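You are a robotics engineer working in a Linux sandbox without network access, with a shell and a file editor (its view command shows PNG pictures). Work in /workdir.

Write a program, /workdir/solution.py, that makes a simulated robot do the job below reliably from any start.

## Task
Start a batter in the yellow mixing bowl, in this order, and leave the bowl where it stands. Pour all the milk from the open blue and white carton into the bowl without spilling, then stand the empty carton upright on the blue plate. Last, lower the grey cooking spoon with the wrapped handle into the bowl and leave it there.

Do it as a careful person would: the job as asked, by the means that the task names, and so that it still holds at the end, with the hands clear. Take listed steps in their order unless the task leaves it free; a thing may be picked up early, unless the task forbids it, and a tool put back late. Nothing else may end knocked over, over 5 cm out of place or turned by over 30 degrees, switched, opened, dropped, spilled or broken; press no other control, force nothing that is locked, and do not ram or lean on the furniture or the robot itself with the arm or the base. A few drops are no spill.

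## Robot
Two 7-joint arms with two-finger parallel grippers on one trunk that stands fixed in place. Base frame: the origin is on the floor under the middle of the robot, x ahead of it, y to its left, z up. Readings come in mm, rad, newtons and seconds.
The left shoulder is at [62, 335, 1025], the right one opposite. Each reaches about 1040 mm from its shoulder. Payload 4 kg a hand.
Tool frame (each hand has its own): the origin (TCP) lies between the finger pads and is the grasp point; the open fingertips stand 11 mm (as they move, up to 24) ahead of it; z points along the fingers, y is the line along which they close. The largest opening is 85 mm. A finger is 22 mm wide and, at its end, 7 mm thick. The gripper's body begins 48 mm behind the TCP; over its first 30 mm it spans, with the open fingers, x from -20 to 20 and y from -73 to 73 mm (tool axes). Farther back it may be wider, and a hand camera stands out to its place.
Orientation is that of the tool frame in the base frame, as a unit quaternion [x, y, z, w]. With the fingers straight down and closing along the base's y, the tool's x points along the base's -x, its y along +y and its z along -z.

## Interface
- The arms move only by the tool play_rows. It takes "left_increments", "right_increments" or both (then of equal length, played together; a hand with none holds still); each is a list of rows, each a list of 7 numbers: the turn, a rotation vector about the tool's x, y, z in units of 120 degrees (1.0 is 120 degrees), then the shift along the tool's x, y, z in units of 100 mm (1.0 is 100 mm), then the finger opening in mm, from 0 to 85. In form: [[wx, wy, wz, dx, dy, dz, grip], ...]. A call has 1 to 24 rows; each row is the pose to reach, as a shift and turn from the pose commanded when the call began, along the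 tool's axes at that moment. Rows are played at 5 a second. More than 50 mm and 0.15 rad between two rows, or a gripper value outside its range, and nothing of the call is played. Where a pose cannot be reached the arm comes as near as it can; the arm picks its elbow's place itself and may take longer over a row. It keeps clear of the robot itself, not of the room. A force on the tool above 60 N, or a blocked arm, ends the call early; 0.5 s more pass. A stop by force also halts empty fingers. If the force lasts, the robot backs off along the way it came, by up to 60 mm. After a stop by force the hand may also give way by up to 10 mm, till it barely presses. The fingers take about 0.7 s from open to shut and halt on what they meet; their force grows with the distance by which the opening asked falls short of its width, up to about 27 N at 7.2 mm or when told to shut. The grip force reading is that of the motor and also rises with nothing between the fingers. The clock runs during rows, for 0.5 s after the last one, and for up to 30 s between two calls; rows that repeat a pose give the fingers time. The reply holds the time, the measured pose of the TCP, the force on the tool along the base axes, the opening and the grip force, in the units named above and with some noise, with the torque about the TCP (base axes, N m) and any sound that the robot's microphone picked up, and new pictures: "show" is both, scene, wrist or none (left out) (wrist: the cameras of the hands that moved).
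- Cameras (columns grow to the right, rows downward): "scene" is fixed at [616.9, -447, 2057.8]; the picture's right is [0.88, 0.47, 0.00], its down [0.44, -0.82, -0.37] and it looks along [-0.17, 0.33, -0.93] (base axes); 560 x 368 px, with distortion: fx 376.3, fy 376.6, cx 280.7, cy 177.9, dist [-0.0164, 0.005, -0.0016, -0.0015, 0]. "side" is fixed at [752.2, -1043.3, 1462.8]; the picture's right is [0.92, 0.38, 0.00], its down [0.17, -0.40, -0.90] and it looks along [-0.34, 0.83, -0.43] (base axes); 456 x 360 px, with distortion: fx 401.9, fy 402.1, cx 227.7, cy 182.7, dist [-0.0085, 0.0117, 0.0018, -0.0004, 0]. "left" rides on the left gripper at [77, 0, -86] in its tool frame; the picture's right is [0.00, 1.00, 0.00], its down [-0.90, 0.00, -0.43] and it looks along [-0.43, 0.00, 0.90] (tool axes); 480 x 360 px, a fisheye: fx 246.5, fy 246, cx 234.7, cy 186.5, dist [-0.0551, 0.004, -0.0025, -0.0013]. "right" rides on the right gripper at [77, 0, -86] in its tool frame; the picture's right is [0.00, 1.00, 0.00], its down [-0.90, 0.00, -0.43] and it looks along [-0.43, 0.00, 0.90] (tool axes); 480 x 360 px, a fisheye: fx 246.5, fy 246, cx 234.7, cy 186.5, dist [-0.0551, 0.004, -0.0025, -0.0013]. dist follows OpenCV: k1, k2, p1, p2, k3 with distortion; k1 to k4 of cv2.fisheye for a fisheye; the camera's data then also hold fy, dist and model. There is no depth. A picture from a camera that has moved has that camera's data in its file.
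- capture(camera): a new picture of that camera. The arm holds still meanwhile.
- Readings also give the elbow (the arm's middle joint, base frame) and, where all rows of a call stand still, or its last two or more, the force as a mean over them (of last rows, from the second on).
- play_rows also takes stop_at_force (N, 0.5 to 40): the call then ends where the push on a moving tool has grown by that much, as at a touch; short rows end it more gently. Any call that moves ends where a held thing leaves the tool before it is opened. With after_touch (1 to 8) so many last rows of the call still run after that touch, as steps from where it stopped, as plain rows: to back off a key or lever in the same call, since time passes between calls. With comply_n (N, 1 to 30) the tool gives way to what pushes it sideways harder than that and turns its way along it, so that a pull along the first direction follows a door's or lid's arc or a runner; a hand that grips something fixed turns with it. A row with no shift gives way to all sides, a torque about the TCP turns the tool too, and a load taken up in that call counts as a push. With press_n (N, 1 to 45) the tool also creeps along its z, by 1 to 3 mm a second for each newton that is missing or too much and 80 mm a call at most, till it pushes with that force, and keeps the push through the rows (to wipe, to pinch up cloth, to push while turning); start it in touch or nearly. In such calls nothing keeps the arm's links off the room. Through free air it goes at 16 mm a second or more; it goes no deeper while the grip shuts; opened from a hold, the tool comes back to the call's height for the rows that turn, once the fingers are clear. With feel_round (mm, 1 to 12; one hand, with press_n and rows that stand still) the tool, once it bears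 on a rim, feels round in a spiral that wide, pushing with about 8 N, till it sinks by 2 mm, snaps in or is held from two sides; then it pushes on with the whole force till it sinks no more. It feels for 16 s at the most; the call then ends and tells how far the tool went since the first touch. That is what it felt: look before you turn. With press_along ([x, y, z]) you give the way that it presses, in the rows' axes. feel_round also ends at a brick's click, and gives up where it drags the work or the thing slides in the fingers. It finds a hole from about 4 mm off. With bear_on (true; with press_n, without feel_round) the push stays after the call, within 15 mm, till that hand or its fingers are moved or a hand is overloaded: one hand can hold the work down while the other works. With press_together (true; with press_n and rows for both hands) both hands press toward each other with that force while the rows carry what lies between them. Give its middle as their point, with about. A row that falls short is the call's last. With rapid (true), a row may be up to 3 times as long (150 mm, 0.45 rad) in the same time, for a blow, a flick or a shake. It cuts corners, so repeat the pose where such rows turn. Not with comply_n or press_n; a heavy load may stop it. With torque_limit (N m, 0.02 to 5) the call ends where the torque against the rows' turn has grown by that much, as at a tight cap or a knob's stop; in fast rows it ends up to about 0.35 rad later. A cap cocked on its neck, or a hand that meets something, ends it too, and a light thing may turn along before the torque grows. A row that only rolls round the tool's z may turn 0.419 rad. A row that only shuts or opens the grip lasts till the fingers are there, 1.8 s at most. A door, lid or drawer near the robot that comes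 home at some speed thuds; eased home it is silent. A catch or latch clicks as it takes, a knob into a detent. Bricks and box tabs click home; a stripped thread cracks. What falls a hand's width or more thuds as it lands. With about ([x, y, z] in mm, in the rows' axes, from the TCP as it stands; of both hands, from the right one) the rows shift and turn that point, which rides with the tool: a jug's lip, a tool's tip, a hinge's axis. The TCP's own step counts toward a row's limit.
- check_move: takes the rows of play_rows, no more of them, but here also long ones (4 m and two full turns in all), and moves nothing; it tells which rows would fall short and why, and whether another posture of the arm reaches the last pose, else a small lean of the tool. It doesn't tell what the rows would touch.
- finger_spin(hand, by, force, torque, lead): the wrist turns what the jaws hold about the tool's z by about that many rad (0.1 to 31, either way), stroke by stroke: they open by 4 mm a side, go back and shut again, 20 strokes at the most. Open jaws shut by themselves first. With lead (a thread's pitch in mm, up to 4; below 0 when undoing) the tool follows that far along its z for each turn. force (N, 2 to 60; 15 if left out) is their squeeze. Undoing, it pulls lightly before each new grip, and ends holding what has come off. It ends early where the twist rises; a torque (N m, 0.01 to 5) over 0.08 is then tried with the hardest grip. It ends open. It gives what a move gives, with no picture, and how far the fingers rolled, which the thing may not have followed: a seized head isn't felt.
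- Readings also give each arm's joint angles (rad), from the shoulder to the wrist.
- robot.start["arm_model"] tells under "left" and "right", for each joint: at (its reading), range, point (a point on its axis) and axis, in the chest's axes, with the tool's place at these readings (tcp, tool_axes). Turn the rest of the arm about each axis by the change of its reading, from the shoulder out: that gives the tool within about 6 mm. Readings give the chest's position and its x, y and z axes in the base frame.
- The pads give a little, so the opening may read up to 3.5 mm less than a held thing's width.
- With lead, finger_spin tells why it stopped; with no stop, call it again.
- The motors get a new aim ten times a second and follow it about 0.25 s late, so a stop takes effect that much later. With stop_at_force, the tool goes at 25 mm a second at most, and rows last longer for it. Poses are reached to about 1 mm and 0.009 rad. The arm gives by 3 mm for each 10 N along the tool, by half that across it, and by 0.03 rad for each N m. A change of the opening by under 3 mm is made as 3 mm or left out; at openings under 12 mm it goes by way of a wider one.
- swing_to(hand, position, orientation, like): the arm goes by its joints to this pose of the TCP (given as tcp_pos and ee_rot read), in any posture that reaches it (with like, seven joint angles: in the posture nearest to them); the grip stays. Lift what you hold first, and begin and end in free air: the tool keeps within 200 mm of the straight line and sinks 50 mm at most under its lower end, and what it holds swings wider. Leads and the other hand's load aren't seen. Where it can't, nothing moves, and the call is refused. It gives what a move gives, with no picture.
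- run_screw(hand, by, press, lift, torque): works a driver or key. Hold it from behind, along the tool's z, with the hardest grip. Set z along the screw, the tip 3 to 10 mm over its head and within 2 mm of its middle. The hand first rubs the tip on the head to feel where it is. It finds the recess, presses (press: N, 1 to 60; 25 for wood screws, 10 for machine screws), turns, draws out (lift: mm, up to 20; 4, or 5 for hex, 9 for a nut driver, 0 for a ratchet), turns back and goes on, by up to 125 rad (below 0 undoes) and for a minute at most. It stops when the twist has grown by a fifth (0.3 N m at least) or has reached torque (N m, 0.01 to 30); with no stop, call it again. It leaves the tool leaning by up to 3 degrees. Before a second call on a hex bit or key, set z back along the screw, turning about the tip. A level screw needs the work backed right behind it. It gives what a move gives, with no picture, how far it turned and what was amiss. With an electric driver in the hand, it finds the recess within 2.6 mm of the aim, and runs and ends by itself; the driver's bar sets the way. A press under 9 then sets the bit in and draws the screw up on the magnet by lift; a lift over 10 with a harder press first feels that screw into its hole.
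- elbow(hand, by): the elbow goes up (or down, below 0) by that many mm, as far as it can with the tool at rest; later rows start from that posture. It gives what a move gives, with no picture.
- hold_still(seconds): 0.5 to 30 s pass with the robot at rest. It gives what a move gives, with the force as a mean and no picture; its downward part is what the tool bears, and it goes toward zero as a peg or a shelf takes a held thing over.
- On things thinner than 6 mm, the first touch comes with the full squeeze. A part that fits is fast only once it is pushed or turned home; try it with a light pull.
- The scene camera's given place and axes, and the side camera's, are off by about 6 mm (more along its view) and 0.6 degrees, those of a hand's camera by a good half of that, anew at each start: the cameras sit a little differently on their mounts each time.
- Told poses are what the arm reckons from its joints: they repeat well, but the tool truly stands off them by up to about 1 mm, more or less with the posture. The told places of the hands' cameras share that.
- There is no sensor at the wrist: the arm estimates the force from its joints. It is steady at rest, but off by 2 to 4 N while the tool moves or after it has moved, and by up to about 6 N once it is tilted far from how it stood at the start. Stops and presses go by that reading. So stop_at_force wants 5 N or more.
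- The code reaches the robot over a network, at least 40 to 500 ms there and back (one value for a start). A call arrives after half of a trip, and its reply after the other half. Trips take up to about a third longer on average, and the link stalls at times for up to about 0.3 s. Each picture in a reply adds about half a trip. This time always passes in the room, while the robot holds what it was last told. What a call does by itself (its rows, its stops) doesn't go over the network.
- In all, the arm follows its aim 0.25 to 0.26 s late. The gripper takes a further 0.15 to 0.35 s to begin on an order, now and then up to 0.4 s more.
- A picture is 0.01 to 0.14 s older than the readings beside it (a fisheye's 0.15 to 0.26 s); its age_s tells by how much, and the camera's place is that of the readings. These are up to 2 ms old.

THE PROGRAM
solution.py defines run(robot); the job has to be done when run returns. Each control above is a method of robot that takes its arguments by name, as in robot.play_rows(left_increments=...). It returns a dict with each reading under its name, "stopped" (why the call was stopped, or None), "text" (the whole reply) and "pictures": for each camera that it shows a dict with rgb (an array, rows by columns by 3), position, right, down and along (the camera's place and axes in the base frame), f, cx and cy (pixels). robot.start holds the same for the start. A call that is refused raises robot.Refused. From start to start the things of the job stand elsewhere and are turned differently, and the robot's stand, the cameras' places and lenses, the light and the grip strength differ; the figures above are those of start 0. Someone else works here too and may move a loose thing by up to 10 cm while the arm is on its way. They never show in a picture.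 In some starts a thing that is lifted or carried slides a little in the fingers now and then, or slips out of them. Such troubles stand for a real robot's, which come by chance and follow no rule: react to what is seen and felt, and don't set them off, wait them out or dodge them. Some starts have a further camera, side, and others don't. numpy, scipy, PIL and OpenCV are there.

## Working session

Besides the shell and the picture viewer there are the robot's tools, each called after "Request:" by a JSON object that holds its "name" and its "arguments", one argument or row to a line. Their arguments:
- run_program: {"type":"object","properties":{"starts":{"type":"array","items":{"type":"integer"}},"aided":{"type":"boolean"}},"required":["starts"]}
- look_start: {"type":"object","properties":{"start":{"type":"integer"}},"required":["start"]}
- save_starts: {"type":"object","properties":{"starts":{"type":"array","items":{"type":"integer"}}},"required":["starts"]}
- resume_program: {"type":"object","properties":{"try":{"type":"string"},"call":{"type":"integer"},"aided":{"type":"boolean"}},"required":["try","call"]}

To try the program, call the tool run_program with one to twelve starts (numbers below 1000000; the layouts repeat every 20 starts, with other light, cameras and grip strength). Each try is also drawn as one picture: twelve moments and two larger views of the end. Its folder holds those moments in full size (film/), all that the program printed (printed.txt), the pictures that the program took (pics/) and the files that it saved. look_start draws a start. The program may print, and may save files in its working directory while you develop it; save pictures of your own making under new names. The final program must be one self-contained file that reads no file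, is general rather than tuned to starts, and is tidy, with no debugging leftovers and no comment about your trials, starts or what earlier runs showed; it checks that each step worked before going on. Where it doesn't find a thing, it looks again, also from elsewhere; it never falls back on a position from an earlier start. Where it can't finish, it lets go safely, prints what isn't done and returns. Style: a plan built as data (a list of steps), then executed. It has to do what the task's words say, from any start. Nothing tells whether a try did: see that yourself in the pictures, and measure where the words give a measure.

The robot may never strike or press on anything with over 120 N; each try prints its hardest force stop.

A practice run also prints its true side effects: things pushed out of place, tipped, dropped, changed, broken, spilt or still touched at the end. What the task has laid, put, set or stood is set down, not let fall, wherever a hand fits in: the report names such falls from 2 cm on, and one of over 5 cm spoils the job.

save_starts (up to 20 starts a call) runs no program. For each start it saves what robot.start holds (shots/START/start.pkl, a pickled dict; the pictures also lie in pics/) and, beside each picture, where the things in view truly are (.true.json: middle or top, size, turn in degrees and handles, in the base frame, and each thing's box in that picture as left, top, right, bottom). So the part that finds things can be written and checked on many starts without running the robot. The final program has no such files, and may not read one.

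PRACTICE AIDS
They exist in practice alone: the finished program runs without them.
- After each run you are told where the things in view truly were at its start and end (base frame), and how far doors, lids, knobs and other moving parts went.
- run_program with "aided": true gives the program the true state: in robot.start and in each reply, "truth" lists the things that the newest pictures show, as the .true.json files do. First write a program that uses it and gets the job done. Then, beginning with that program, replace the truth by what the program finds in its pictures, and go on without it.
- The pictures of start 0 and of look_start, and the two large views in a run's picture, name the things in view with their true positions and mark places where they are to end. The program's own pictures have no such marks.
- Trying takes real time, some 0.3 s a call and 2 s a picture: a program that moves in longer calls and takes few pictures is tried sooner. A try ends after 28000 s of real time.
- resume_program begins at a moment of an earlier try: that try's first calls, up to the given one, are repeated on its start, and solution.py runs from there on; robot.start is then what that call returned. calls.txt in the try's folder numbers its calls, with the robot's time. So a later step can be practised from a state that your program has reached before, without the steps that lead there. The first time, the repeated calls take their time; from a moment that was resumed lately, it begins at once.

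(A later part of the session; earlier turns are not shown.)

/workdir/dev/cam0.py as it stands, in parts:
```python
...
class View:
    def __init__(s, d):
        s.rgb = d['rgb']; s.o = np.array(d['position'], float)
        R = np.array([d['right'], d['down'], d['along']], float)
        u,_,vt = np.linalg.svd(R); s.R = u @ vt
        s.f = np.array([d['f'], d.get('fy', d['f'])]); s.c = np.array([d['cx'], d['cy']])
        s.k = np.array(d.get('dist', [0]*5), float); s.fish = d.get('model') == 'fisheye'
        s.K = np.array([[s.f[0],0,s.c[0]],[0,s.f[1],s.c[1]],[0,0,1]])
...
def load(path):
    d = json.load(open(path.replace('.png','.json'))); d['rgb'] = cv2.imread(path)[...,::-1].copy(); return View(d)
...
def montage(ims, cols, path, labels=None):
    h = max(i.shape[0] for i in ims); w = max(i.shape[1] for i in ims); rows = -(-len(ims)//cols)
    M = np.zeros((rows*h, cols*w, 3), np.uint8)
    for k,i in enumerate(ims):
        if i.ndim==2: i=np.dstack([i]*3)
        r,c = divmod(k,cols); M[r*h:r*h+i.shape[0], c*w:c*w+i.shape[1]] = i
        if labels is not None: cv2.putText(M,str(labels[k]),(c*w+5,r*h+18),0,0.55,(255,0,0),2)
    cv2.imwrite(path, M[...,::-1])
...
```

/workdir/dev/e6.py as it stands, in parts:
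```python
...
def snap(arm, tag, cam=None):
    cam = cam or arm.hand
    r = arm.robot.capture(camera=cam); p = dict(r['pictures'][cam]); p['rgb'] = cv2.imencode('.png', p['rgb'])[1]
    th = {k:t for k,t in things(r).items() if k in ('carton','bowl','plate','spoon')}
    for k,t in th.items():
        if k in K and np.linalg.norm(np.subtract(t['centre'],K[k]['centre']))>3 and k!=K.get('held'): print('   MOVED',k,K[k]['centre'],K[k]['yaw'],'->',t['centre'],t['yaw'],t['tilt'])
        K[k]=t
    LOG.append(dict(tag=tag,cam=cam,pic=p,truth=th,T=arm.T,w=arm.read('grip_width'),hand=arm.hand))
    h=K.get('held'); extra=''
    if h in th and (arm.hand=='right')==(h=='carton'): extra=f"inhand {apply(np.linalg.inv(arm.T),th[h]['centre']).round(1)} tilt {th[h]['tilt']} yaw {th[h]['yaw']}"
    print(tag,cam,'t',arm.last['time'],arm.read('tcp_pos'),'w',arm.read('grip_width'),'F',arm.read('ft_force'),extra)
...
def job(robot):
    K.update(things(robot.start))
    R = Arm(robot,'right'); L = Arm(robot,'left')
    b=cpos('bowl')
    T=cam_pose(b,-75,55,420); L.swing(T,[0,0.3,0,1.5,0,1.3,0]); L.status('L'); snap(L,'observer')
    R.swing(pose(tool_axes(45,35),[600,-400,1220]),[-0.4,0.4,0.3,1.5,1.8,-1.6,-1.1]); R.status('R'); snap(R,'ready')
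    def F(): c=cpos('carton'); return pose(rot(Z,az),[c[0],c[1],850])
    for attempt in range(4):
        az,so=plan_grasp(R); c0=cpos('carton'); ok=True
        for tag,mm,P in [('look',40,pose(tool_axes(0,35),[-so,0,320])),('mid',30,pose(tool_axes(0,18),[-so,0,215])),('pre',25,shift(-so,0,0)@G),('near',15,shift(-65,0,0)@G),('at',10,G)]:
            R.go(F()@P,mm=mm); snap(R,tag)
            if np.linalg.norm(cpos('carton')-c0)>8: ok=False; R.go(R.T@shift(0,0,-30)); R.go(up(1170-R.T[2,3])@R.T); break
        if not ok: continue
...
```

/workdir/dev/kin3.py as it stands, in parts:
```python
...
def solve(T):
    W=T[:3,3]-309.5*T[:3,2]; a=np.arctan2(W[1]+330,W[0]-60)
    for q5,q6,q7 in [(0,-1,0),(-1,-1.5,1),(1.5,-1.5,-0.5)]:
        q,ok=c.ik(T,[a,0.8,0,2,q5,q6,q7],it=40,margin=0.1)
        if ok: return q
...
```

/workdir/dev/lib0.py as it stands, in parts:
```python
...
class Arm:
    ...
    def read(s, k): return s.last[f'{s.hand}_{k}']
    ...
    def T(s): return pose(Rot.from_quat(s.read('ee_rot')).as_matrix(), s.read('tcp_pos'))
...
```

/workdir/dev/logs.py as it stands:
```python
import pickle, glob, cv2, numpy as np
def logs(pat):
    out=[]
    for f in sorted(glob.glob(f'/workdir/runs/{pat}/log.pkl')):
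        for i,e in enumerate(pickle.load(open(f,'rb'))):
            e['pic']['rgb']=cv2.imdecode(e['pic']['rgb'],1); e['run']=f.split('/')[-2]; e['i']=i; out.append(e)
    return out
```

View /workdir/pics/z.png

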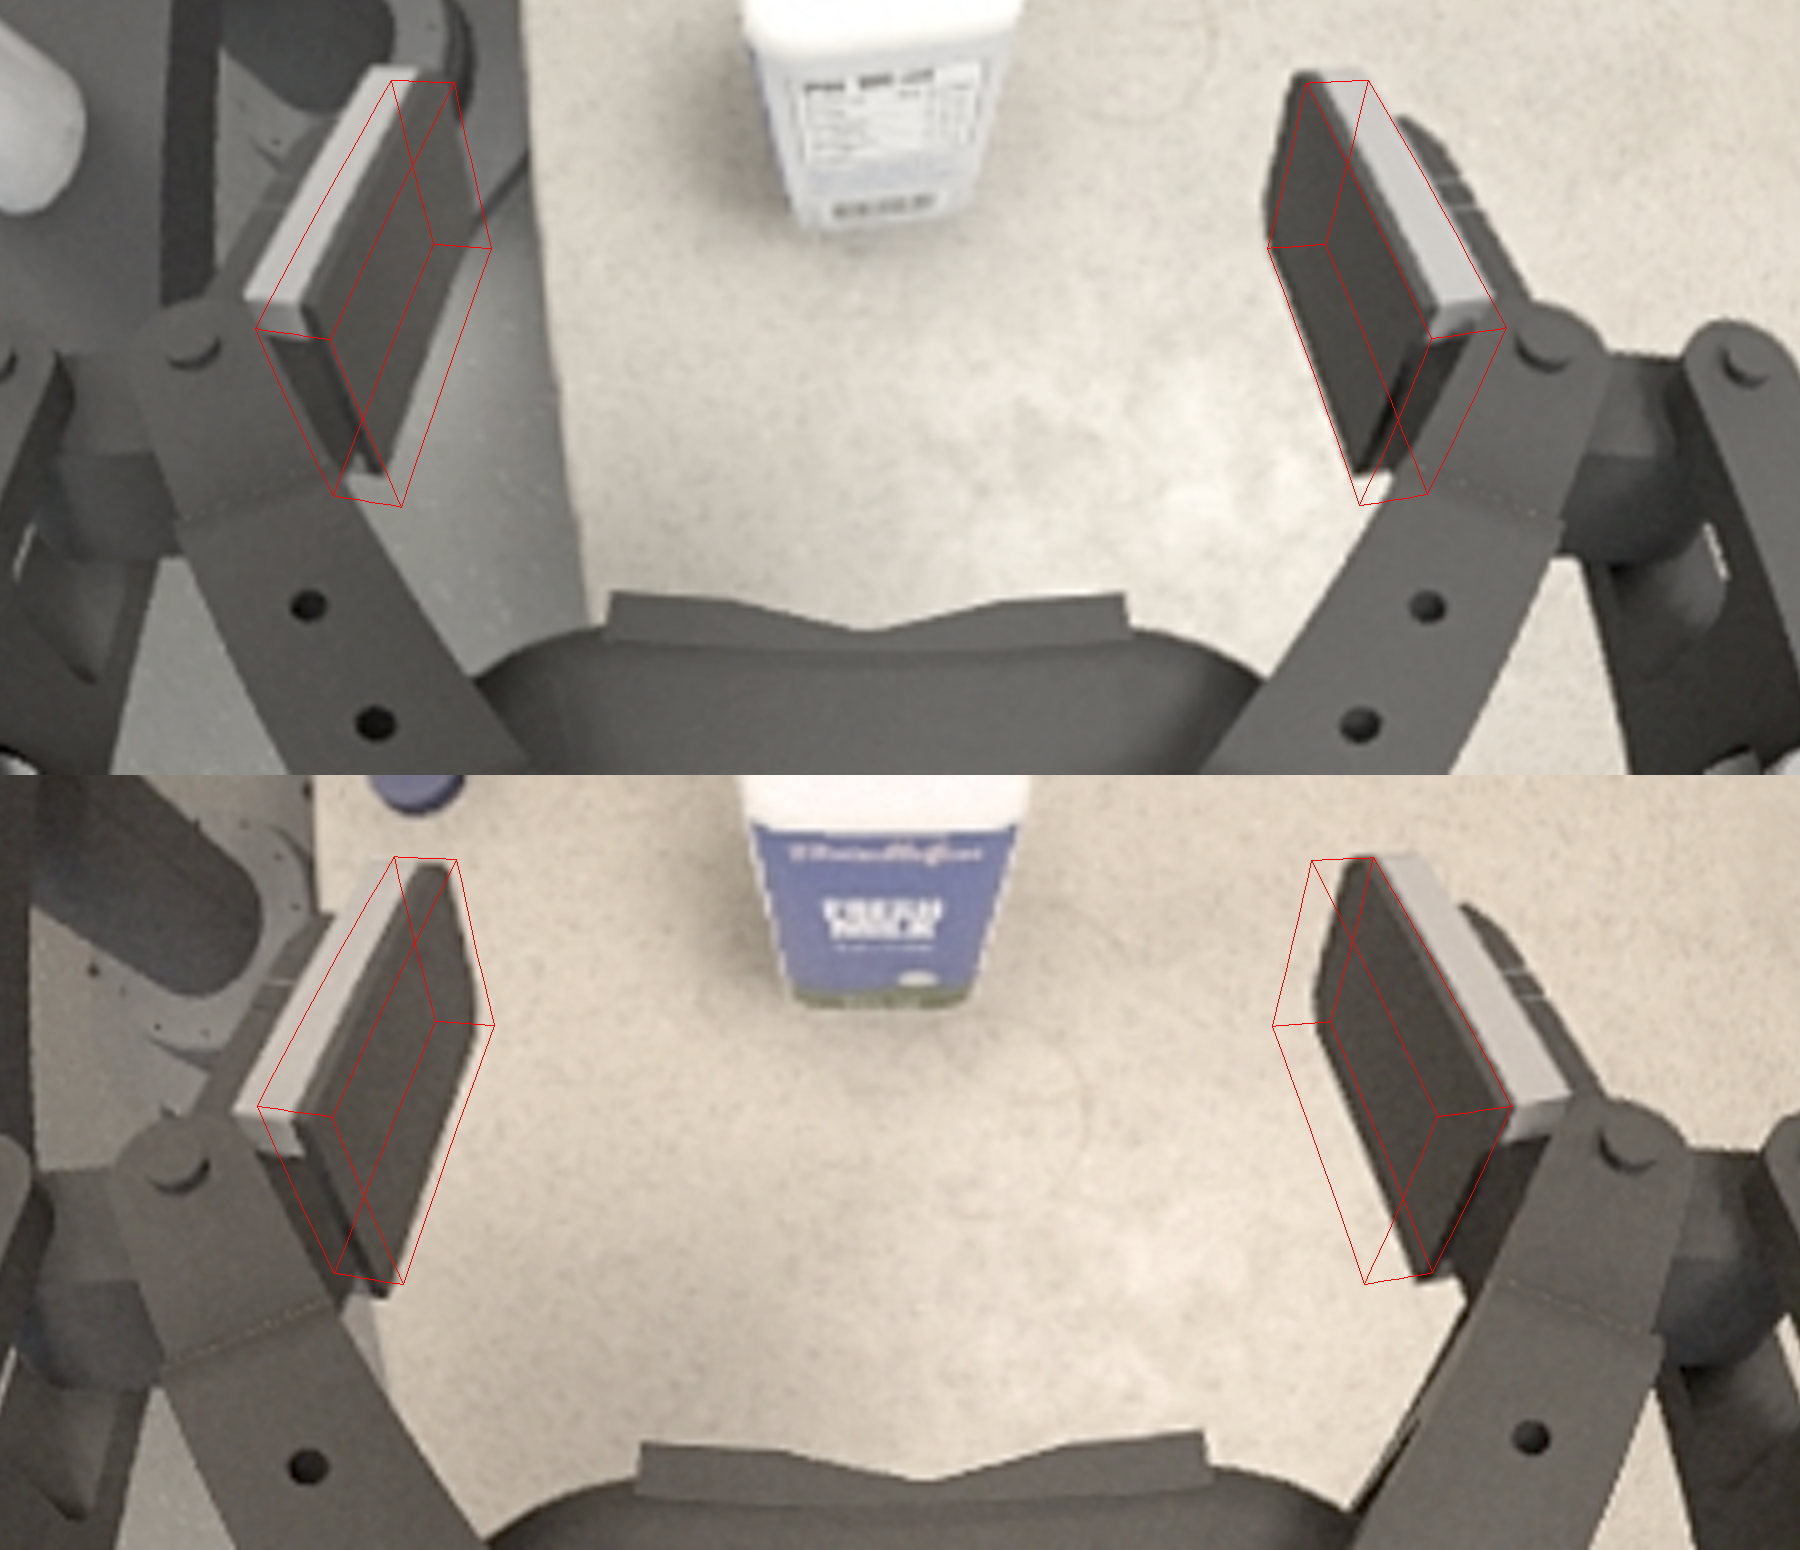

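```bash
mkdir -p /workdir/src && cd /workdir/src && cat > p1_geometry.py <<'EOF'
"""Pour the milk into the bowl, stand the carton on the plate, lay the spoon in the bowl.

Lengths are in mm and angles in degrees. A pose is a 4 x 4 matrix in the base frame.
A thing's own frame has its origin at the level that the thing stands on, with z up.
"""
import cv2
import numpy as np
from scipy.ndimage import gaussian_filter1d
from scipy.spatial.transform import Rotation

X, Y, Z = np.eye(3)


# ---------------------------------------------------------------- geometry

def pose(axes=np.eye(3), place=(0, 0, 0)):
    result = np.eye(4)
    result[:3, :3], result[:3, 3] = axes, place
    return result


def shift(x, y, z):
    return pose(place=(x, y, z))


def up(height):
    return shift(0, 0, height)


def turn(axis, degrees):
    return pose(Rotation.from_rotvec(axis * np.radians(degrees)).as_matrix())


def nudge(step):
    """The pose of a shift (first three numbers) and a rotation vector (last three)."""
    return pose(Rotation.from_rotvec(np.radians(step[3:])).as_matrix(), step[:3])


def inverse(frame):
    return np.linalg.inv(frame)


def apply(frame, points):
    return np.asarray(points, float) @ frame[:3, :3].T + frame[:3, 3]


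def place_of(frame):
    return frame[:3, 3]


def bearing(vector):
    return np.degrees(np.arctan2(vector[1], vector[0]))


def lean_of(frame):
    return np.degrees(np.arccos(np.clip(frame[2, 2], -1, 1)))


def standing(place, yaw=0):
    return shift(*place) @ turn(Z, yaw)


def spacing(a, b):
    """The level distance between two poses."""
    return np.linalg.norm((place_of(a) - place_of(b))[:2])


def gap(a, b):
    """The distance and the angle between two poses."""
    angle = Rotation.from_matrix(a[:3, :3].T @ b[:3, :3]).magnitude()
    return np.linalg.norm(place_of(a) - place_of(b)), np.degrees(angle)


def line(a, b, mm, degrees):
    """Even steps from one pose to another."""
    distance, angle = gap(a, b)
    count = max(1, int(np.ceil(max(distance / mm, angle / degrees))))
    spin = Rotation.from_matrix(a[:3, :3].T @ b[:3, :3]).as_rotvec()
    return [pose(a[:3, :3] @ Rotation.from_rotvec(spin * t).as_matrix(),
                 place_of(a) * (1 - t) + place_of(b) * t)
            for t in np.arange(1, count + 1) / count]


def pointing(pitch):
    """The tool with its fingers along x, pitched down by so much, its camera uppermost."""
    return turn(Y, pitch) @ pose(np.column_stack([Z, -Y, X]))


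def ring(radius, height, count=36):
    angle = np.linspace(0, 2 * np.pi, count + 1)
    return np.column_stack([radius * np.cos(angle), radius * np.sin(angle), np.full(count + 1, height)])
EOF
cat > p2_camera.py <<'EOF'


# ---------------------------------------------------------------- pictures

class View:
    """A picture in Lab colours, with its camera model and the part of it that shows the room."""

    def __init__(self, picture, correction=(0, 0, 0)):
        self.lab = cv2.cvtColor(picture["rgb"].astype(np.float32) / 255, cv2.COLOR_RGB2Lab)
        self.eye = np.add(picture["position"], correction)
        self.axes = Rotation.from_matrix([picture[k] for k in ("right", "down", "along")]).as_matrix()
        self.focal = np.array([picture["f"], picture.get("fy", picture["f"])])
        self.centre = np.array([picture["cx"], picture["cy"]])
        self.fisheye = picture.get("model") == "fisheye"
        self.dist = np.pad(np.array(picture.get("dist", []), float), (0, 5))
        self.clear = cv2.erode((picture["rgb"].max(axis=2) > 3).astype(np.float32), np.ones((5, 5)))

    def pixels(self, points):
        x, y, z = np.moveaxis((np.asarray(points, float) - self.eye) @ self.axes.T, -1, 0)
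        k = self.dist
        if self.fisheye:
            radius = np.maximum(np.hypot(x, y), 1e-9)
            t = np.minimum(np.arctan2(radius, z), 1.5)
            gain = t * np.polyval([k[3], k[2], k[1], k[0], 1], t * t) / radius
            u, v = x * gain, y * gain
        else:
            x, y = x / np.maximum(z, 1), y / np.maximum(z, 1)
            r2 = np.minimum(x * x + y * y, 2)
            gain = np.polyval([k[4], k[1], k[0], 1], r2)
            u = x * gain + 2 * k[2] * x * y + k[3] * (r2 + 2 * x * x)
            v = y * gain + 2 * k[3] * x * y + k[2] * (r2 + 2 * y * y)
        return np.stack([u, v], -1) * self.focal + self.centre

    def colours(self, pixels):
        return self.sample(self.lab, pixels, cv2.BORDER_REPLICATE)

    def shows(self, pixels):
        return self.sample(self.clear, pixels, cv2.BORDER_CONSTANT) > 0.99

    def hide(self, points):
        """Leave out what lies within the outline of these points."""
        cv2.fillConvexPoly(self.clear, cv2.convexHull(self.pixels(points).astype(np.int32)), 0)

    @staticmethod
    def sample(image, pixels, border):
        grid = np.asarray(pixels, np.float32).reshape(len(pixels), -1, 2)
        values = cv2.remap(image, grid, None, cv2.INTER_LINEAR, borderMode=border)
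        return values.reshape(np.shape(pixels)[:-1] + image.shape[2:])


def edge_evidence(view, frame, edges, steps):
    """Look across each visible edge of a shape for the step of colour that belongs there.

    Returns the evidence (0 to 1) at half-unit offsets, and how many units each edge moves
    under each of the steps. A unit is a pixel, or more where a thing is seen from close by.
    """
    along = np.linspace(0.1, 0.9, 5)[:, None]
    points = edges[:, None, 0] * (1 - along) + edges[:, None, 1] * along
    pixels = view.pixels(apply(frame, points))
    tangent = pixels[:, -1] - pixels[:, 0]
    length = np.linalg.norm(tangent, axis=1)
    seen = view.shows(pixels).all(axis=1) & (length > 0.5)
    if seen.sum() < 8:
        return None, None
    edges, middle, pixels = edges[seen], points[seen, 2], pixels[seen]
    normal = tangent[seen, ::-1] * (-1, 1) / length[seen, None]
    inward = view.pixels(apply(frame, middle + 0.05 * (edges[:, 2] - middle))) - pixels[:, 2]
    normal *= np.where((inward * normal).sum(axis=1) < 0, -1, 1)[:, None]
    unit = np.maximum(1, 0.6 * view.focal[0] / np.linalg.norm(apply(frame, middle) - view.eye, axis=1))
    moved = [view.pixels(apply(frame @ nudge(step / 20), middle)) - pixels[:, 2] for step in steps]
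    slopes = 20 * np.einsum("kni,ni->nk", moved, normal) / unit[:, None]

    reach = int(np.clip(3.5 * np.linalg.norm(slopes, axis=1).max(), 6, 50))
    offsets = np.arange(-2 * reach - 2, 2 * reach + 3) / 2
    across = offsets[:, None] * (normal * unit[:, None])[:, None, None]
    profile = gaussian_filter1d(view.colours(pixels[:, :, None] + across).mean(axis=1), 1, axis=1)
    change = profile[:, 4:] - profile[:, :-4]
    cue = edges[:, None, 3]
    strength = np.where(cue.any(axis=2), np.maximum((change * cue).sum(axis=2), 0),
                        np.linalg.norm(change * (1, 2, 2), axis=2))
    return strength / (strength + 8), slopes


def best_alignment(evidence, slopes, random):
    """Search, from coarse to fine, for the mix of steps that puts most edges on evidence."""
    count, size = slopes.shape
    middle = evidence.shape[1] // 2
    best, scatter = np.zeros(size), np.eye(size)
    for _ in range(6):
        mixes = best + random.standard_normal((2500, size)) @ scatter.T
        blur = np.clip(0.4 * np.median(np.linalg.norm(slopes @ scatter, axis=1)), 0.5, 3)
        sharp = gaussian_filter1d(evidence, blur, axis=1) - gaussian_filter1d(evidence, 8, axis=1) / 2
        index = np.clip(np.rint(2 * mixes @ slopes.T).astype(int) + middle, 0, 2 * middle)
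        score = sharp[np.arange(count), index].mean(axis=1) - 0.004 * (mixes ** 2).sum(axis=1)
        elite = mixes[np.argsort(-score)[:40]]
        best = elite[:4].mean(axis=0)
        scatter = np.linalg.cholesky(np.atleast_2d(np.cov(elite.T)) + 0.06 * scatter @ scatter.T)
    return best


def nearest_alignment(evidence, slopes, random):
    """The mix of steps that draws the edges onto the peaks of evidence next to them."""
    offset, weight = nearest_peaks(evidence)
    weighted = slopes.T * weight / (1 + offset ** 2)
    return np.linalg.solve(weighted @ slopes + 0.02 * np.eye(slopes.shape[1]), weighted @ offset)


def nearest_peaks(evidence):
    """Each edge's offset to the strongest peak within two units, and that peak's height."""
    middle = evidence.shape[1] // 2
    near = evidence[:, middle - 5:middle + 6]
    peaks = np.where((near[:, 1:-1] >= near[:, :-2]) & (near[:, 1:-1] >= near[:, 2:]), near[:, 1:-1], 0)
    rows, index = np.arange(len(near)), peaks.argmax(axis=1)
    before, top, after = (near[rows, index + k] for k in range(3))
    fine = np.clip((after - before) / 2 / np.maximum(2 * top - before - after, 1e-6), -0.5, 0.5)
    return (index - 4 + fine) / 2, peaks[rows, index]


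def fit(view, shape, frame, spread):
    """Move a shape until its edges lie on those in the picture.

    spread tells how unsure the pose is: three shifts and three turns in the thing's own axes.
    Returns the pose and the share of its visible edges that the picture bears out.
    """
    random = np.random.default_rng(0)
    steps = np.diag(np.array(spread, float))[np.nonzero(spread)]
    for scale, align in [(1, best_alignment), (0.3, best_alignment)] + [(0.3, nearest_alignment)] * 3:
        evidence, slopes = edge_evidence(view, frame, shape(apply(inverse(frame), view.eye)), steps * scale)
        if evidence is None:
            return frame, 0.0
        frame = frame @ nudge(align(evidence, slopes, random) @ steps * scale)
    offset, weight = nearest_peaks(evidence)
    return frame, float(np.mean((np.abs(offset) < 1.25) & (weight > 0.3)))
EOF
cat > p3_shapes.py <<'EOF'


# ---------------------------------------------------------------- shapes
# A shape gives the edges that are seen from an eye in its own frame. An edge is four vectors:
# its start, its end, a point on its inner side, and how that side differs in Lab colour.

ANY, LIGHTER, DARKER, YELLOWER, BLUER = (0, 0, 0), (1, 0, 0), (-1, 0, 0), (0, 0, 1), (0, 0, -1.5)


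def edges(path, inner, cue):
    path = np.asarray(path, float)
    return np.stack(np.broadcast_arrays(path[:-1], path[1:], inner, cue), axis=1)


def straight(start, end, count, inner, cue):
    return edges(np.linspace(start, end, count + 1), inner, cue)


def finger_shape(eye):
    """The pads of the wide open gripper, in the tool frame."""
    parts = []
    for s in (-1, 1):
        pad, strip, back = s * 42.5, s * 44.2, s * 49.5
        parts += [straight((11, strip, -24), (11, strip, 9), 4, (11, back, -8), LIGHTER),
                  straight((11, back, -24), (11, back, -4), 2, (11, pad, -14), LIGHTER),
                  straight((-11, pad, -24), (-11, pad, 8), 4, (0, pad, -8), DARKER),
                  straight((-8, pad, 11), (8, pad, 11), 3, (0, pad, 0), DARKER),
                  straight((11, s * 45, 11), (11, s * 49, 11), 1, (11, s * 47, 0), ANY),
                  straight((11, s * 45, -26), (11, s * 49, -26), 1, (11, s * 47, 0), LIGHTER),
                  straight((-11, pad, -26), (-11, s * 45, -26), 1, (0, s * 44, -26), DARKER)]
    return np.concatenate(parts)
EOF
cd ../dev && cat > vis.py <<'EOF'
import glob, pickle, json
for f in sorted(glob.glob('/workdir/src/p[1-4]*.py')): exec(open(f).read())
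from logs import logs
from cam0 import montage, truth
def start(s): return pickle.load(open(f'/workdir/shots/{s}/start.pkl','rb'))
def tool(d,h): return pose(Rotation.from_quat(d[h+'_ee_rot']).as_matrix(),d[h+'_tcp_pos'])
def draw(pic,v,shape,T,S=3,crop=True,gamma=0.8,pad=20,im=None):
    if im is None:
        im=cv2.resize(pic['rgb'],None,fx=S,fy=S,interpolation=cv2.INTER_CUBIC); im=(255*(im/255.)**gamma).astype(np.uint8)
    e=shape(apply(inverse(T),v.eye)); uv=v.pixels(apply(T,e[:,:2])); ok=v.shows(uv).all(1)
    for (a,b),o in zip(uv,ok):
        a,b=a+(b-a)*.2,b+(a-b)*.2
        cv2.line(im,tuple((((a+.5)*S-.5)*16).round().astype(int).tolist()),tuple((((b+.5)*S-.5)*16).round().astype(int).tolist()),(255,0,0) if o else (0,200,255),1,cv2.LINE_AA,4)
    if crop:
        lo=np.maximum(uv.reshape(-1,2).min(0)-pad,0)*S; hi=(uv.reshape(-1,2).max(0)+pad)*S
        im=im[int(lo[1]):int(hi[1]),int(lo[0]):int(hi[0])]
    return im
EOF
cat > t6.py <<'EOF'
from vis import *
import time
np.set_printoptions(precision=2,suppress=True,linewidth=200)
D=[];res=[]
for s in range(20):
    d=start(s)
    for h in ('left','right'):
        v=View(d['pictures'][h]); T=tool(d,h); t=time.time()
        F,q=fit(v,finger_shape,T,(4,4,4,0,0,0)); o=place_of(inverse(T)@F); D.append(o)
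        ev,_=edge_evidence(v,F,finger_shape(0),np.eye(6)[:3]); r,w=nearest_peaks(ev)
        if len(r)==32: res.append(np.where(w>0.3,r,np.nan))
        print(s,h,o,round(q,2),round(time.time()-t,2), apply(inverse(T),v.eye))
print(np.mean(D,0),np.std(D,0)); print(np.nanmedian(res,0).reshape(2,-1)); print(np.isnan(res).mean(0).reshape(2,-1))
for e in logs('009*'):
    if e['w']>84 and e['cam']==e['hand'] and e['tag'] in ('observer','ready','look','pre','slook','send'):
        v=View(e['pic']); F,q=fit(v,finger_shape,e['T'],(4,4,4,0,0,0)); print(e['run'],e['tag'],e['cam'],place_of(inverse(e['T'])@F),round(q,2))
EOF
python t6.py
```

```text
0 left [3.51 0.15 0.34] 0.97 0.03 [ 75.8   0.5 -84.5]
0 right [ 3.2  -0.45  1.5 ] 0.91 0.03 [ 77.4    0.63 -86.2 ]
1 left [-1.57 -0.64  0.89] 0.94 0.03 [ 75.6    0.95 -84.  ]
1 right [ 6.59  2.79 -5.22] 0.94 0.04 [ 77.77   0.33 -85.94]
2 left [ 5.23  3.2  -2.1 ] 0.94 0.04 [ 77.6  -0.6 -84.7]
2 right [-0.75 -4.72  3.93] 0.94 0.04 [ 76.6  -0.3 -85.9]
3 left [1.24 1.18 4.58] 0.94 0.04 [ 78.     0.66 -83.9 ]
3 right [-2.84 -1.6   1.68] 0.94 0.04 [ 76.4   -0.55 -86.  ]
4 left [ 0.88 -1.68 -5.78] 0.94 0.04 [ 76.1   -0.35 -84.7 ]
4 right [1.3  3.88 5.96] 1.0 0.03 [ 77.     0.55 -86.3 ]
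5 left [-0.17 -2.35  3.58] 0.94 0.03 [ 77.2    1.05 -84.  ]
5 right [-0.86 -0.01  6.64] 0.88 0.03 [ 77.    -0.65 -85.9 ]
6 left [-0.93 -1.45  7.87] 0.97 0.03 [ 75.73  -0.33 -84.25]
6 right [-0.64  0.8  -2.61] 0.97 0.03 [ 77.3   0.5 -86. ]
7 left [ 3.25  0.73 -2.66] 0.97 0.07 [ 76.   -0.3 -84.4]
7 right [ 1.56 -1.09  1.42] 0.94 0.07 [ 77.1   0.4 -86.1]
8 left [-1.28 -2.22  0.59] 0.94 0.07 [ 77.2  -0.6 -84.5]
8 right [ 2.02  1.41 -1.63] 0.94 0.1 [ 76.4    0.17 -86.  ]
9 left [ 3.68  0.99 -1.07] 0.94 0.04 [ 75.9  -0.3 -84.5]
9 right [ 1.85  0.28 -0.5 ] 0.94 0.03 [ 77.    0.5 -86. ]
10 left [-0.97 -0.88  0.41] 0.97 0.02 [ 75.4   -0.07 -84.1 ]
10 right [1.13 2.78 1.02] 1.0 0.02 [ 77.     0.24 -86.  ]
11 left [3.93 3.2  2.  ] 0.94 0.02 [ 77.97   0.14 -84.54]
11 right [ 2.4  -0.45  1.84] 0.94 0.02 [ 76.23  -0.63 -85.95]
12 left [ 2.08 -1.15  2.91] 0.94 0.02 [ 76.     0.15 -84.7 ]
12 right [-0.02 -2.12 -6.36] 0.94 0.02 [ 77.    0.1 -86.2]
13 left [-2.52  0.48 -1.  ] 0.94 0.02 [ 77.2   0.8 -84.6]
13 right [-0.24  2.11  0.01] 0.94 0.02 [ 77.2   -0.65 -86.1 ]
14 left [ 2.81  1.16 -0.54] 0.94 0.02 [ 76.5    0.98 -84.3 ]
14 right [-0.45 -3.38  3.66] 0.91 0.02 [ 77.35  -0.35 -85.89]
15 left [ 4.07 -0.66 -1.01] 0.97 0.03 [ 76.6   -1.15 -84.3 ]
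15 right [0.55 2.31 1.96] 0.94 0.04 [ 76.7    0.15 -86.4 ]
16 left [ 3.69 -3.82 -5.36] 0.94 0.04 [ 77.7  -0.9 -84.2]
16 right [ 0.44 -2.65 -6.44] 0.94 0.04 [ 76.1   0.  -86.1]
17 left [-0.39 -0.34  1.32] 0.94 0.03 [ 77.2   0.8 -84. ]
17 right [-4.52 -0.12  4.59] 0.94 0.04 [ 77.   -0.2 -85.9]
18 left [-1.08 -0.05  3.79] 0.97 0.03 [ 76.2   0.2 -84.5]
18 right [ 1.96  1.71 -6.7 ] 0.94 0.03 [ 77.     0.53 -86.  ]
19 left [ 0.44 -1.92 -0.29] 0.97 0.03 [ 75.97  -0.23 -84.75]
19 right [3.91 0.42 1.62] 0.94 0.04 [ 76.8   0.4 -86. ]
[ 1.06 -0.1   0.37] [2.32 1.98 3.57]
[[-0.31 -0.25 -0.2  -0.2   0.45  0.32  0.34  0.39  0.45  0.52  0.24  0.15  0.15 -1.07 -0.27  0.37]
 [-0.09 -0.09 -0.1  -0.16  0.23  0.22  0.39  0.38  0.37  0.38  0.07 -0.08 -0.03  0.44 -0.28  0.34]]
[[0.   0.   0.   0.   0.   0.   0.   0.   0.   0.   0.   0.   0.   0.65 0.   0.  ]
 [0.   0.   0.   0.   0.   0.   0.   0.   0.03 0.03 0.   0.   0.   0.75 0.   0.  ]]
009_start0 observer left [ 2.93 -1.63 -0.39] 0.88
009_start0 ready right [ 2.85 -1.19  1.63] 0.94
009_start0 look right [ 2.36 -1.27  1.41] 0.91
009_start0 pre right [ 2.16 -1.69  1.96] 0.94
009_start0 slook left [ 3.5  -0.94  0.14] 0.94
009_start0 send left [ 3.23 -0.99  0.46] 0.94
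009_start1 observer left [-2.68 -3.12 -0.2 ] 0.94
009_start1 ready right [ 5.49  1.7  -5.55] 0.97
009_start1 look right [ 5.33  1.56 -5.32] 0.94
009_start1 pre right [ 5.03  1.46 -4.86] 0.94
009_start1 slook left [-2.32 -2.97  0.71] 0.94
009_start1 send left [-2.33 -3.35  0.41] 0.94
009_start3 observer left [-2.18  1.72  2.86] 0.91
009_start3 ready right [-2.82 -0.32  1.46] 0.94
009_start3 look right [-2.57 -0.35  1.65] 0.94
009_start3 pre right [-3.11 -0.16  1.18] 0.94
009_start3 slook left [-0.84  1.63  4.69] 0.94
009_start3 send left [-2.87  0.83  2.29] 0.97
009_start4 observer left [ 0.35 -2.2  -6.33] 0.94
009_start4 ready right [0.96 2.11 6.56] 0.94
009_start4 look right [0.94 2.19 6.19] 0.97
009_start4 pre right [0.76 2.54 5.86] 0.94
009_start4 look right [1.81 2.03 6.02] 0.97
009_start4 pre right [0.84 2.43 6.06] 0.94
009_start4 slook left [ 0.92 -2.45 -6.21] 0.94
009_start4 slook left [ 0.72 -2.12 -6.02] 0.94
009_start4 send left [ 0.35 -2.19 -5.64] 0.94
```

```bash
cd /workdir/dev && cat > t7.py <<'EOF'
from vis import *
np.set_printoptions(precision=2,suppress=True,linewidth=200)
for e in logs('009_start[13]'):
    if e['cam']==e['hand']:
        v=View(e['pic']); T=e['T']; c=apply(inverse(T),v.eye); 
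        Rn=np.array([[0,1,0],[-np.cos(np.radians(25.5)),0,-np.sin(np.radians(25.5))],[-np.sin(np.radians(25.5)),0,np.cos(np.radians(25.5))]])
        r=np.degrees(Rotation.from_matrix((v.axes@T[:3,:3]).T@Rn).as_rotvec())
        s=''
        if e['w']>84:
            F,q=fit(v,finger_shape,T,(4,4,4,0,0,0)); s=f"{apply(inverse(F),v.eye)} {q:.2f}"
        if e['tag'] not in ('bowl','tilt55','tilt130','lift40','lift85','plate1','plate2') and not (e['cam']=='left' and e['tag'].startswith('tilt')): print(e['run'],e['tag'],e['cam'],c,r,s)
EOF
python t7.py | sort -k3,3 -k1,1 -s
```

```text
009_start1 observer left [ 74.66  -1.35 -85.04] [ 0.09 -0.07 -0.07] [ 77.33   1.76 -84.84] 0.94
009_start1 poured left [ 74.66  -1.35 -85.04] [ 0.09 -0.08 -0.07] [ 77.36   1.79 -84.85] 0.94
009_start1 plate0 left [ 75.18  -0.67 -84.53] [ 0.02 -0.02  0.05] [ 77.24   1.84 -84.84] 0.94
009_start1 placed left [ 75.12  -0.7  -84.66] [-0.06 -0.01  0.07] [ 77.22   1.76 -84.82] 0.94
009_start1 slook left [ 75.02  -1.36 -84.19] [-0.08 -0.06 -0.01] [ 77.34   1.61 -84.89] 0.94
009_start1 shover left [ 75.68  -0.68 -83.91] [-0.   -0.09 -0.05] 
009_start1 snear left [ 75.6   -0.59 -84.09] [-0.04 -0.04 -0.1 ] 
009_start1 sat left [ 75.75  -1.05 -83.86] [-0.12  0.03 -0.11] 
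009_start1 sgrip left [ 75.57  -0.64 -84.04] [ 0.07 -0.08 -0.1 ] 
009_start1 slift15 left [ 75.37  -0.64 -84.47] [ 0.09 -0.1  -0.14] 
009_start1 slift150 left [ 75.37  -0.92 -83.66] [-0.04  0.06 -0.07] 
009_start1 sover left [ 77.41  -0.8  -83.88] [-0.05 -0.08 -0.06] 
009_start1 sin left [ 76.66  -1.   -83.83] [ 0.01  0.07 -0.03] 
009_start1 sseat left [ 76.77  -1.27 -83.94] [-0.07  0.01 -0.09] 
009_start1 sopen left [ 76.77  -1.27 -83.94] [-0.08 -0.   -0.09] 
009_start1 sup left [ 76.84  -1.29 -83.94] [-0.03 -0.08 -0.16] 
009_start1 send left [ 75.06  -1.52 -84.56] [ 0.04 -0.06  0.01] [ 77.39   1.83 -84.97] 0.94
009_start3 observer left [ 74.79   1.16 -85.59] [ 0.08 -0.02 -0.02] [ 76.97  -0.56 -88.45] 0.91
009_start3 poured left [ 74.65   1.09 -85.84] [ 0.06 -0.02 -0.03] [ 76.97  -0.58 -88.44] 0.91
009_start3 plate0 left [ 74.66   0.66 -85.64] [-0.04  0.07  0.07] [ 76.85  -0.57 -88.63] 0.94
009_start3 placed left [ 74.53   0.71 -85.66] [-0.11  0.11  0.17] [ 76.75  -0.57 -88.61] 0.94
009_start3 slook left [ 76.08   1.22 -83.86] [ 0.11 -0.01  0.02] [ 76.91  -0.42 -88.55] 0.94
009_start3 shover left [ 76.34   1.26 -84.14] [-0.03 -0.01  0.07] 
009_start3 snear left [ 76.69   0.74 -83.89] [-0.04 -0.07  0.02] 
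009_start3 sat left [ 76.58   1.42 -83.79] [0.   0.01 0.12] 
009_start3 sgrip left [ 76.57   1.08 -83.69] [ 0.07 -0.01  0.09] 
009_start3 slift15 left [ 76.62   1.24 -83.57] [0.03 0.04 0.08] 
009_start3 slift150 left [ 76.54   0.93 -84.29] [ 0.06  0.05 -0.01] 
009_start3 sover left [ 76.72   1.   -83.9 ] [0.04 0.09 0.08] 
009_start3 sin left [ 77.2    1.   -84.26] [-0.01  0.16  0.07] 
009_start3 sseat left [ 77.1    1.13 -83.7 ] [ 0.   -0.03  0.08] 
009_start3 sopen left [ 77.12   1.   -83.68] [ 0.01 -0.03  0.02] 
009_start3 sup left [ 77.13   1.22 -84.01] [ 0.04 -0.    0.09] 
009_start3 send left [ 74.09   0.25 -86.28] [ 0.09  0.01 -0.08] [ 76.96  -0.58 -88.57] 0.97
009_start1 ready right [ 76.61  -0.58 -86.44] [0.06 0.08 0.  ] [ 71.12  -2.28 -80.88] 0.97
009_start1 look right [ 76.35  -0.71 -86.18] [ 0.12  0.14 -0.04] [ 71.03  -2.27 -80.86] 0.94
009_start1 mid right [ 76.75  -0.68 -85.87] [ 0.09 -0.03  0.03] [ 71.24  -2.18 -80.72] 0.94
009_start1 pre right [ 76.33  -0.35 -85.54] [ 0.24 -0.09  0.14] [ 71.3   -1.81 -80.68] 0.94
009_start1 near right [ 76.92  -0.63 -86.23] [0.03 0.06 0.06] [ 71.14  -2.21 -80.87] 0.94
009_start1 at right [ 76.82  -0.6  -86.26] [0.03 0.09 0.08] [ 71.19  -2.23 -80.85] 0.47
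009_start1 gripped right [ 76.74  -0.63 -86.12] [0.16 0.18 0.01] 
009_start1 lift15 right [ 76.71  -0.94 -85.57] [0.1  0.09 0.04] 
009_start1 lift140 right [ 76.16  -0.32 -86.18] [0.09 0.16 0.07] 
009_start1 over right [ 76.77  -0.39 -86.3 ] [0.05 0.   0.01] 
009_start1 tilt100 right [ 77.68  -0.02 -86.37] [-0.08  0.11  0.04] 
009_start1 tilt160 right [ 77.38   0.98 -85.94] [-0.08 -0.03  0.13] 
009_start1 back right [ 76.55  -0.76 -86.24] [ 0.03  0.07 -0.08] 
009_start1 overplate right [ 76.9   -0.2  -86.95] [0.04 0.04 0.11] 
009_start1 lowplate right [ 76.07  -0.85 -85.98] [ 0.11 -0.05 -0.01] 
009_start1 down right [ 76.58  -0.67 -86.12] [0.08 0.07 0.  ] 
009_start1 placed right [ 76.81  -0.22 -86.62] [0.11 0.1  0.04] [ 71.38  -2.13 -81.4 ] 0.94
009_start1 placed2 right [ 77.34  -0.3  -87.1 ] [0.13 0.18 0.01] [ 71.3   -2.14 -81.42] 0.94
009_start3 ready right [ 76.47   0.4  -86.26] [-0.03  0.02 -0.08] [ 79.28   0.72 -87.73] 0.94
009_start3 look right [ 76.52   0.28 -86.28] [-0.15  0.15 -0.03] [ 79.09   0.62 -87.94] 0.94
009_start3 mid right [ 76.59   0.53 -86.13] [-0.08 -0.01 -0.04] [ 79.32   0.73 -87.75] 0.94
009_start3 pre right [ 76.45   0.78 -86.34] [-0.05 -0.19  0.06] [ 79.56   0.94 -87.53] 0.94
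009_start3 near right [ 77.04   0.53 -86.68] [-0.02  0.03 -0.04] [ 79.25   0.82 -87.79] 0.94
009_start3 at right [ 76.77   0.74 -86.57] [-0.02  0.12 -0.02] [ 79.08   0.96 -78.79] 0.62
009_start3 gripped right [ 76.63   0.51 -86.27] [-0.06 -0.04 -0.03] 
009_start3 lift15 right [ 76.43   0.56 -86.43] [-0.12  0.12 -0.01] 
009_start3 lift140 right [ 76.78   0.77 -86.47] [ 0.06 -0.03 -0.06] 
009_start3 over right [ 76.63   0.55 -86.51] [-0.05 -0.05 -0.04] 
009_start3 tilt100 right [ 76.04  -0.46 -86.55] [ 0.   -0.07  0.  ] 
009_start3 tilt160 right [ 76.33  -0.5  -86.49] [ 0.05  0.04 -0.02] 
009_start3 back right [ 76.54   0.61 -86.7 ] [-0.04  0.01 -0.03] 
009_start3 overplate right [ 77.1    0.6  -86.57] [-0.04  0.03 -0.09] 
009_start3 lowplate right [ 76.41   0.06 -86.1 ] [-0.13  0.01 -0.08] 
009_start3 down right [ 76.92   0.38 -86.57] [-0.1  -0.07  0.01] 
009_start3 placed right [ 76.94   0.56 -86.48] [-0.16 -0.07 -0.03] [ 79.59   0.61 -87.95] 0.94
009_start3 placed2 right [ 77.12   0.63 -86.61] [-0.    0.13 -0.08] [ 79.3    0.79 -88.15] 0.94
```

```bash
cd /workdir/src && sed -i 's/def __init__(self, picture, correction=(0, 0, 0)):/def __init__(self, picture, eye=None):/; s/self.eye = np.add(picture\["position"\], correction)/self.eye = np.array(picture["position"] if eye is None else eye, float)/' p2_camera.py && python - <<'EOF'
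s=open('p3_shapes.py').read()
s=s.replace('''pad, strip, back = s * 42.5, s * 44.2, s * 49.5''','''pad, strip, back = s * 42.5, s * 44.15, s * 49.35''')
s=s.replace('''                  straight((11, s * 45, 11), (11, s * 49, 11), 1, (11, s * 47, 0), ANY),\n''','')
s+='''

def hand_blocks(opening):
    """The corners of the parts of the gripper that its own camera sees, in the tool frame."""
    pad, tip = opening / 2, 12 + 13 * np.sqrt(max(0, 1 - opening / 85))
    blocks = [[(x, y, -48) for x in (-20, 20) for y in (-75, 75)] + [(45, y, -80) for y in (-75, 75)]]
    for s in (-1, 1):
        blocks.append([(x, s * y, z) for x in (-12, 12) for y in (pad - 0.5, pad + 11) for z in (tip - 40, tip)])
        blocks.append([(x, s * y, z) for x in (-19, 19)
                       for y, z in ((pad - 1, tip - 41), (pad + 32, tip - 37), (8, -68), (60, -68))])
    return blocks


def bowl_shape(eye):
    def shown(parts):
        point = parts[:, :2].mean(axis=1)
        at_rim = point + (eye - point) * ((106 - point[:, 2:]) / (eye[2] - point[:, 2:]))
        return np.linalg.norm(at_rim[:, :2], axis=1) < 122

    top = edges(ring(120, 96, 48), (0, 0, 96), YELLOWER)
    foot = ring(84, 28, 24)
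    foot = edges(foot, foot[1:] * (2, 2, 3), YELLOWER)
    return np.concatenate([top[shown(top)], foot[shown(foot)],
                           edges(ring(124, 108, 48), (0, 0, 108), YELLOWER)[~shown(top)],
                           edges(ring(140, 108, 48), (0, 0, 108), ANY)])


def plate_shape(eye):
    return edges(ring(99, 19, 48), (0, 0, 19), BLUER)


def carton_section(half, corner, height):
    angle = np.radians([quarter + a for quarter in (0, 90, 180, 270) for a in (0.1, 22.5, 45, 67.5, 89.9)])
    way = np.column_stack([np.cos(angle), np.sin(angle)])
    return np.column_stack([np.sign(way) * (half - corner) + corner * way, np.full(len(way), height)])


def outline(points, eye, step):
    """The closed outline of a convex body as seen from the eye, in about even steps."""
    axes = Rotation.align_vectors([Z], [points.mean(axis=0) - eye])[0].as_matrix()
    seen = (points - eye) @ axes.T
    hull = points[cv2.convexHull((seen[:, :2] / np.maximum(seen[:, 2:], 1)).astype(np.float32),
                                 returnPoints=False).ravel()]
    return resampled(np.vstack([hull, hull[0]]), step)


def resampled(path, step):
    run = np.r_[0, np.cumsum(np.linalg.norm(np.diff(path, axis=0), axis=1))]
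    marks = np.linspace(0, run[-1], max(2, round(run[-1] / step)))
    return np.column_stack([np.interp(marks, run, path[:, k]) for k in range(3)])


CARTON_BODY = np.vstack([carton_section(32.5, 9, 1), carton_section(32.5, 9, 166),
                         carton_section(29, 11, 174), carton_section(18, 17, 184)])


def carton_shape(eye):
    body = edges(outline(CARTON_BODY, eye, 8), (0, 0, 120), ANY)
    label = carton_section(32.5, 9, 166)
    label = edges(resampled(np.vstack([label, label[0]]), 9), (0, 0, 200), LIGHTER)
    parts = [body, label]
    parts.append(edges(ring(17, 197, 12), (0, 0, 190), ANY))
    return np.concatenate(parts)
'''
open('p3_shapes.py','w').write(s)
EOF
cd ../dev && cat >> vis.py <<'EOF'
np.set_printoptions(precision=1,suppress=True,linewidth=200)
MOUNT={}
def mount(run,h):
    if (run,h) not in MOUNT:
        n=int(run.split('start')[1])
        d=json.load(open(f'/workdir/runs/{run}/pics/000_{h}.json')); d['rgb']=cv2.imread(f'/workdir/runs/{run}/pics/000_{h}.png')[...,::-1]
        v=View(d); R=v.axes.T@np.array([[0,1,0],[-np.cos(np.radians(25.5)),0,-np.sin(np.radians(25.5))],[-np.sin(np.radians(25.5)),0,np.cos(np.radians(25.5))]])
        F,q=fit(v,finger_shape,pose(R,v.eye-R@[77,0,-86]),(4,4,4,0,0,0)); MOUNT[run,h]=apply(inverse(F),v.eye)
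    return MOUNT[run,h]
def view(e,hide=True):
    if e['cam'] not in ('left','right'): return View(e['pic'])
    v=View(e['pic'],apply(e['T'],mount(e['run'],e['cam'])))
    if hide:
        for b in hand_blocks(e['w']): v.hide(apply(e['T'],b))
    return v
def tpose(e,k):
    t=e['truth'][k]; c=t['centre']; z=850 if k!='carton' else t['centre'][2]-98.3
    return standing((c[0],c[1],z),t['yaw'] if k in('carton','spoon') else 0)
def err(A,B):
    D=inverse(A)@B; return np.r_[D[:3,3],np.degrees(Rotation.from_matrix(D[:3,:3]).as_rotvec())]
EOF
cat > t8.py <<'EOF'
from vis import *
L=logs('009*'); ims=[]
for e in L:
    if e['run']=='009_start1' and e['tag'] in ('look','mid','pre','near','at'):
        ims.append(draw(e['pic'],view(e),carton_shape,tpose(e,'carton'),S={'look':6,'mid':4,'pre':3,'near':3,'at':2}[e['tag']],pad=10))
montage(ims,5,'../pics/z.png')
ims=[]
for e in L:
    if e['run']=='009_start1' and e['tag'] in ('observer','sat','shover','gripped'):
        v=view(e); im=e['pic']['rgb'].copy(); im[v.clear<0.5]=im[v.clear<0.5]//2+np.uint8([0,60,0]); ims.append(im)
montage(ims,4,'../pics/z1.png')
EOF
python t8.py
```

```text
(no output)
```

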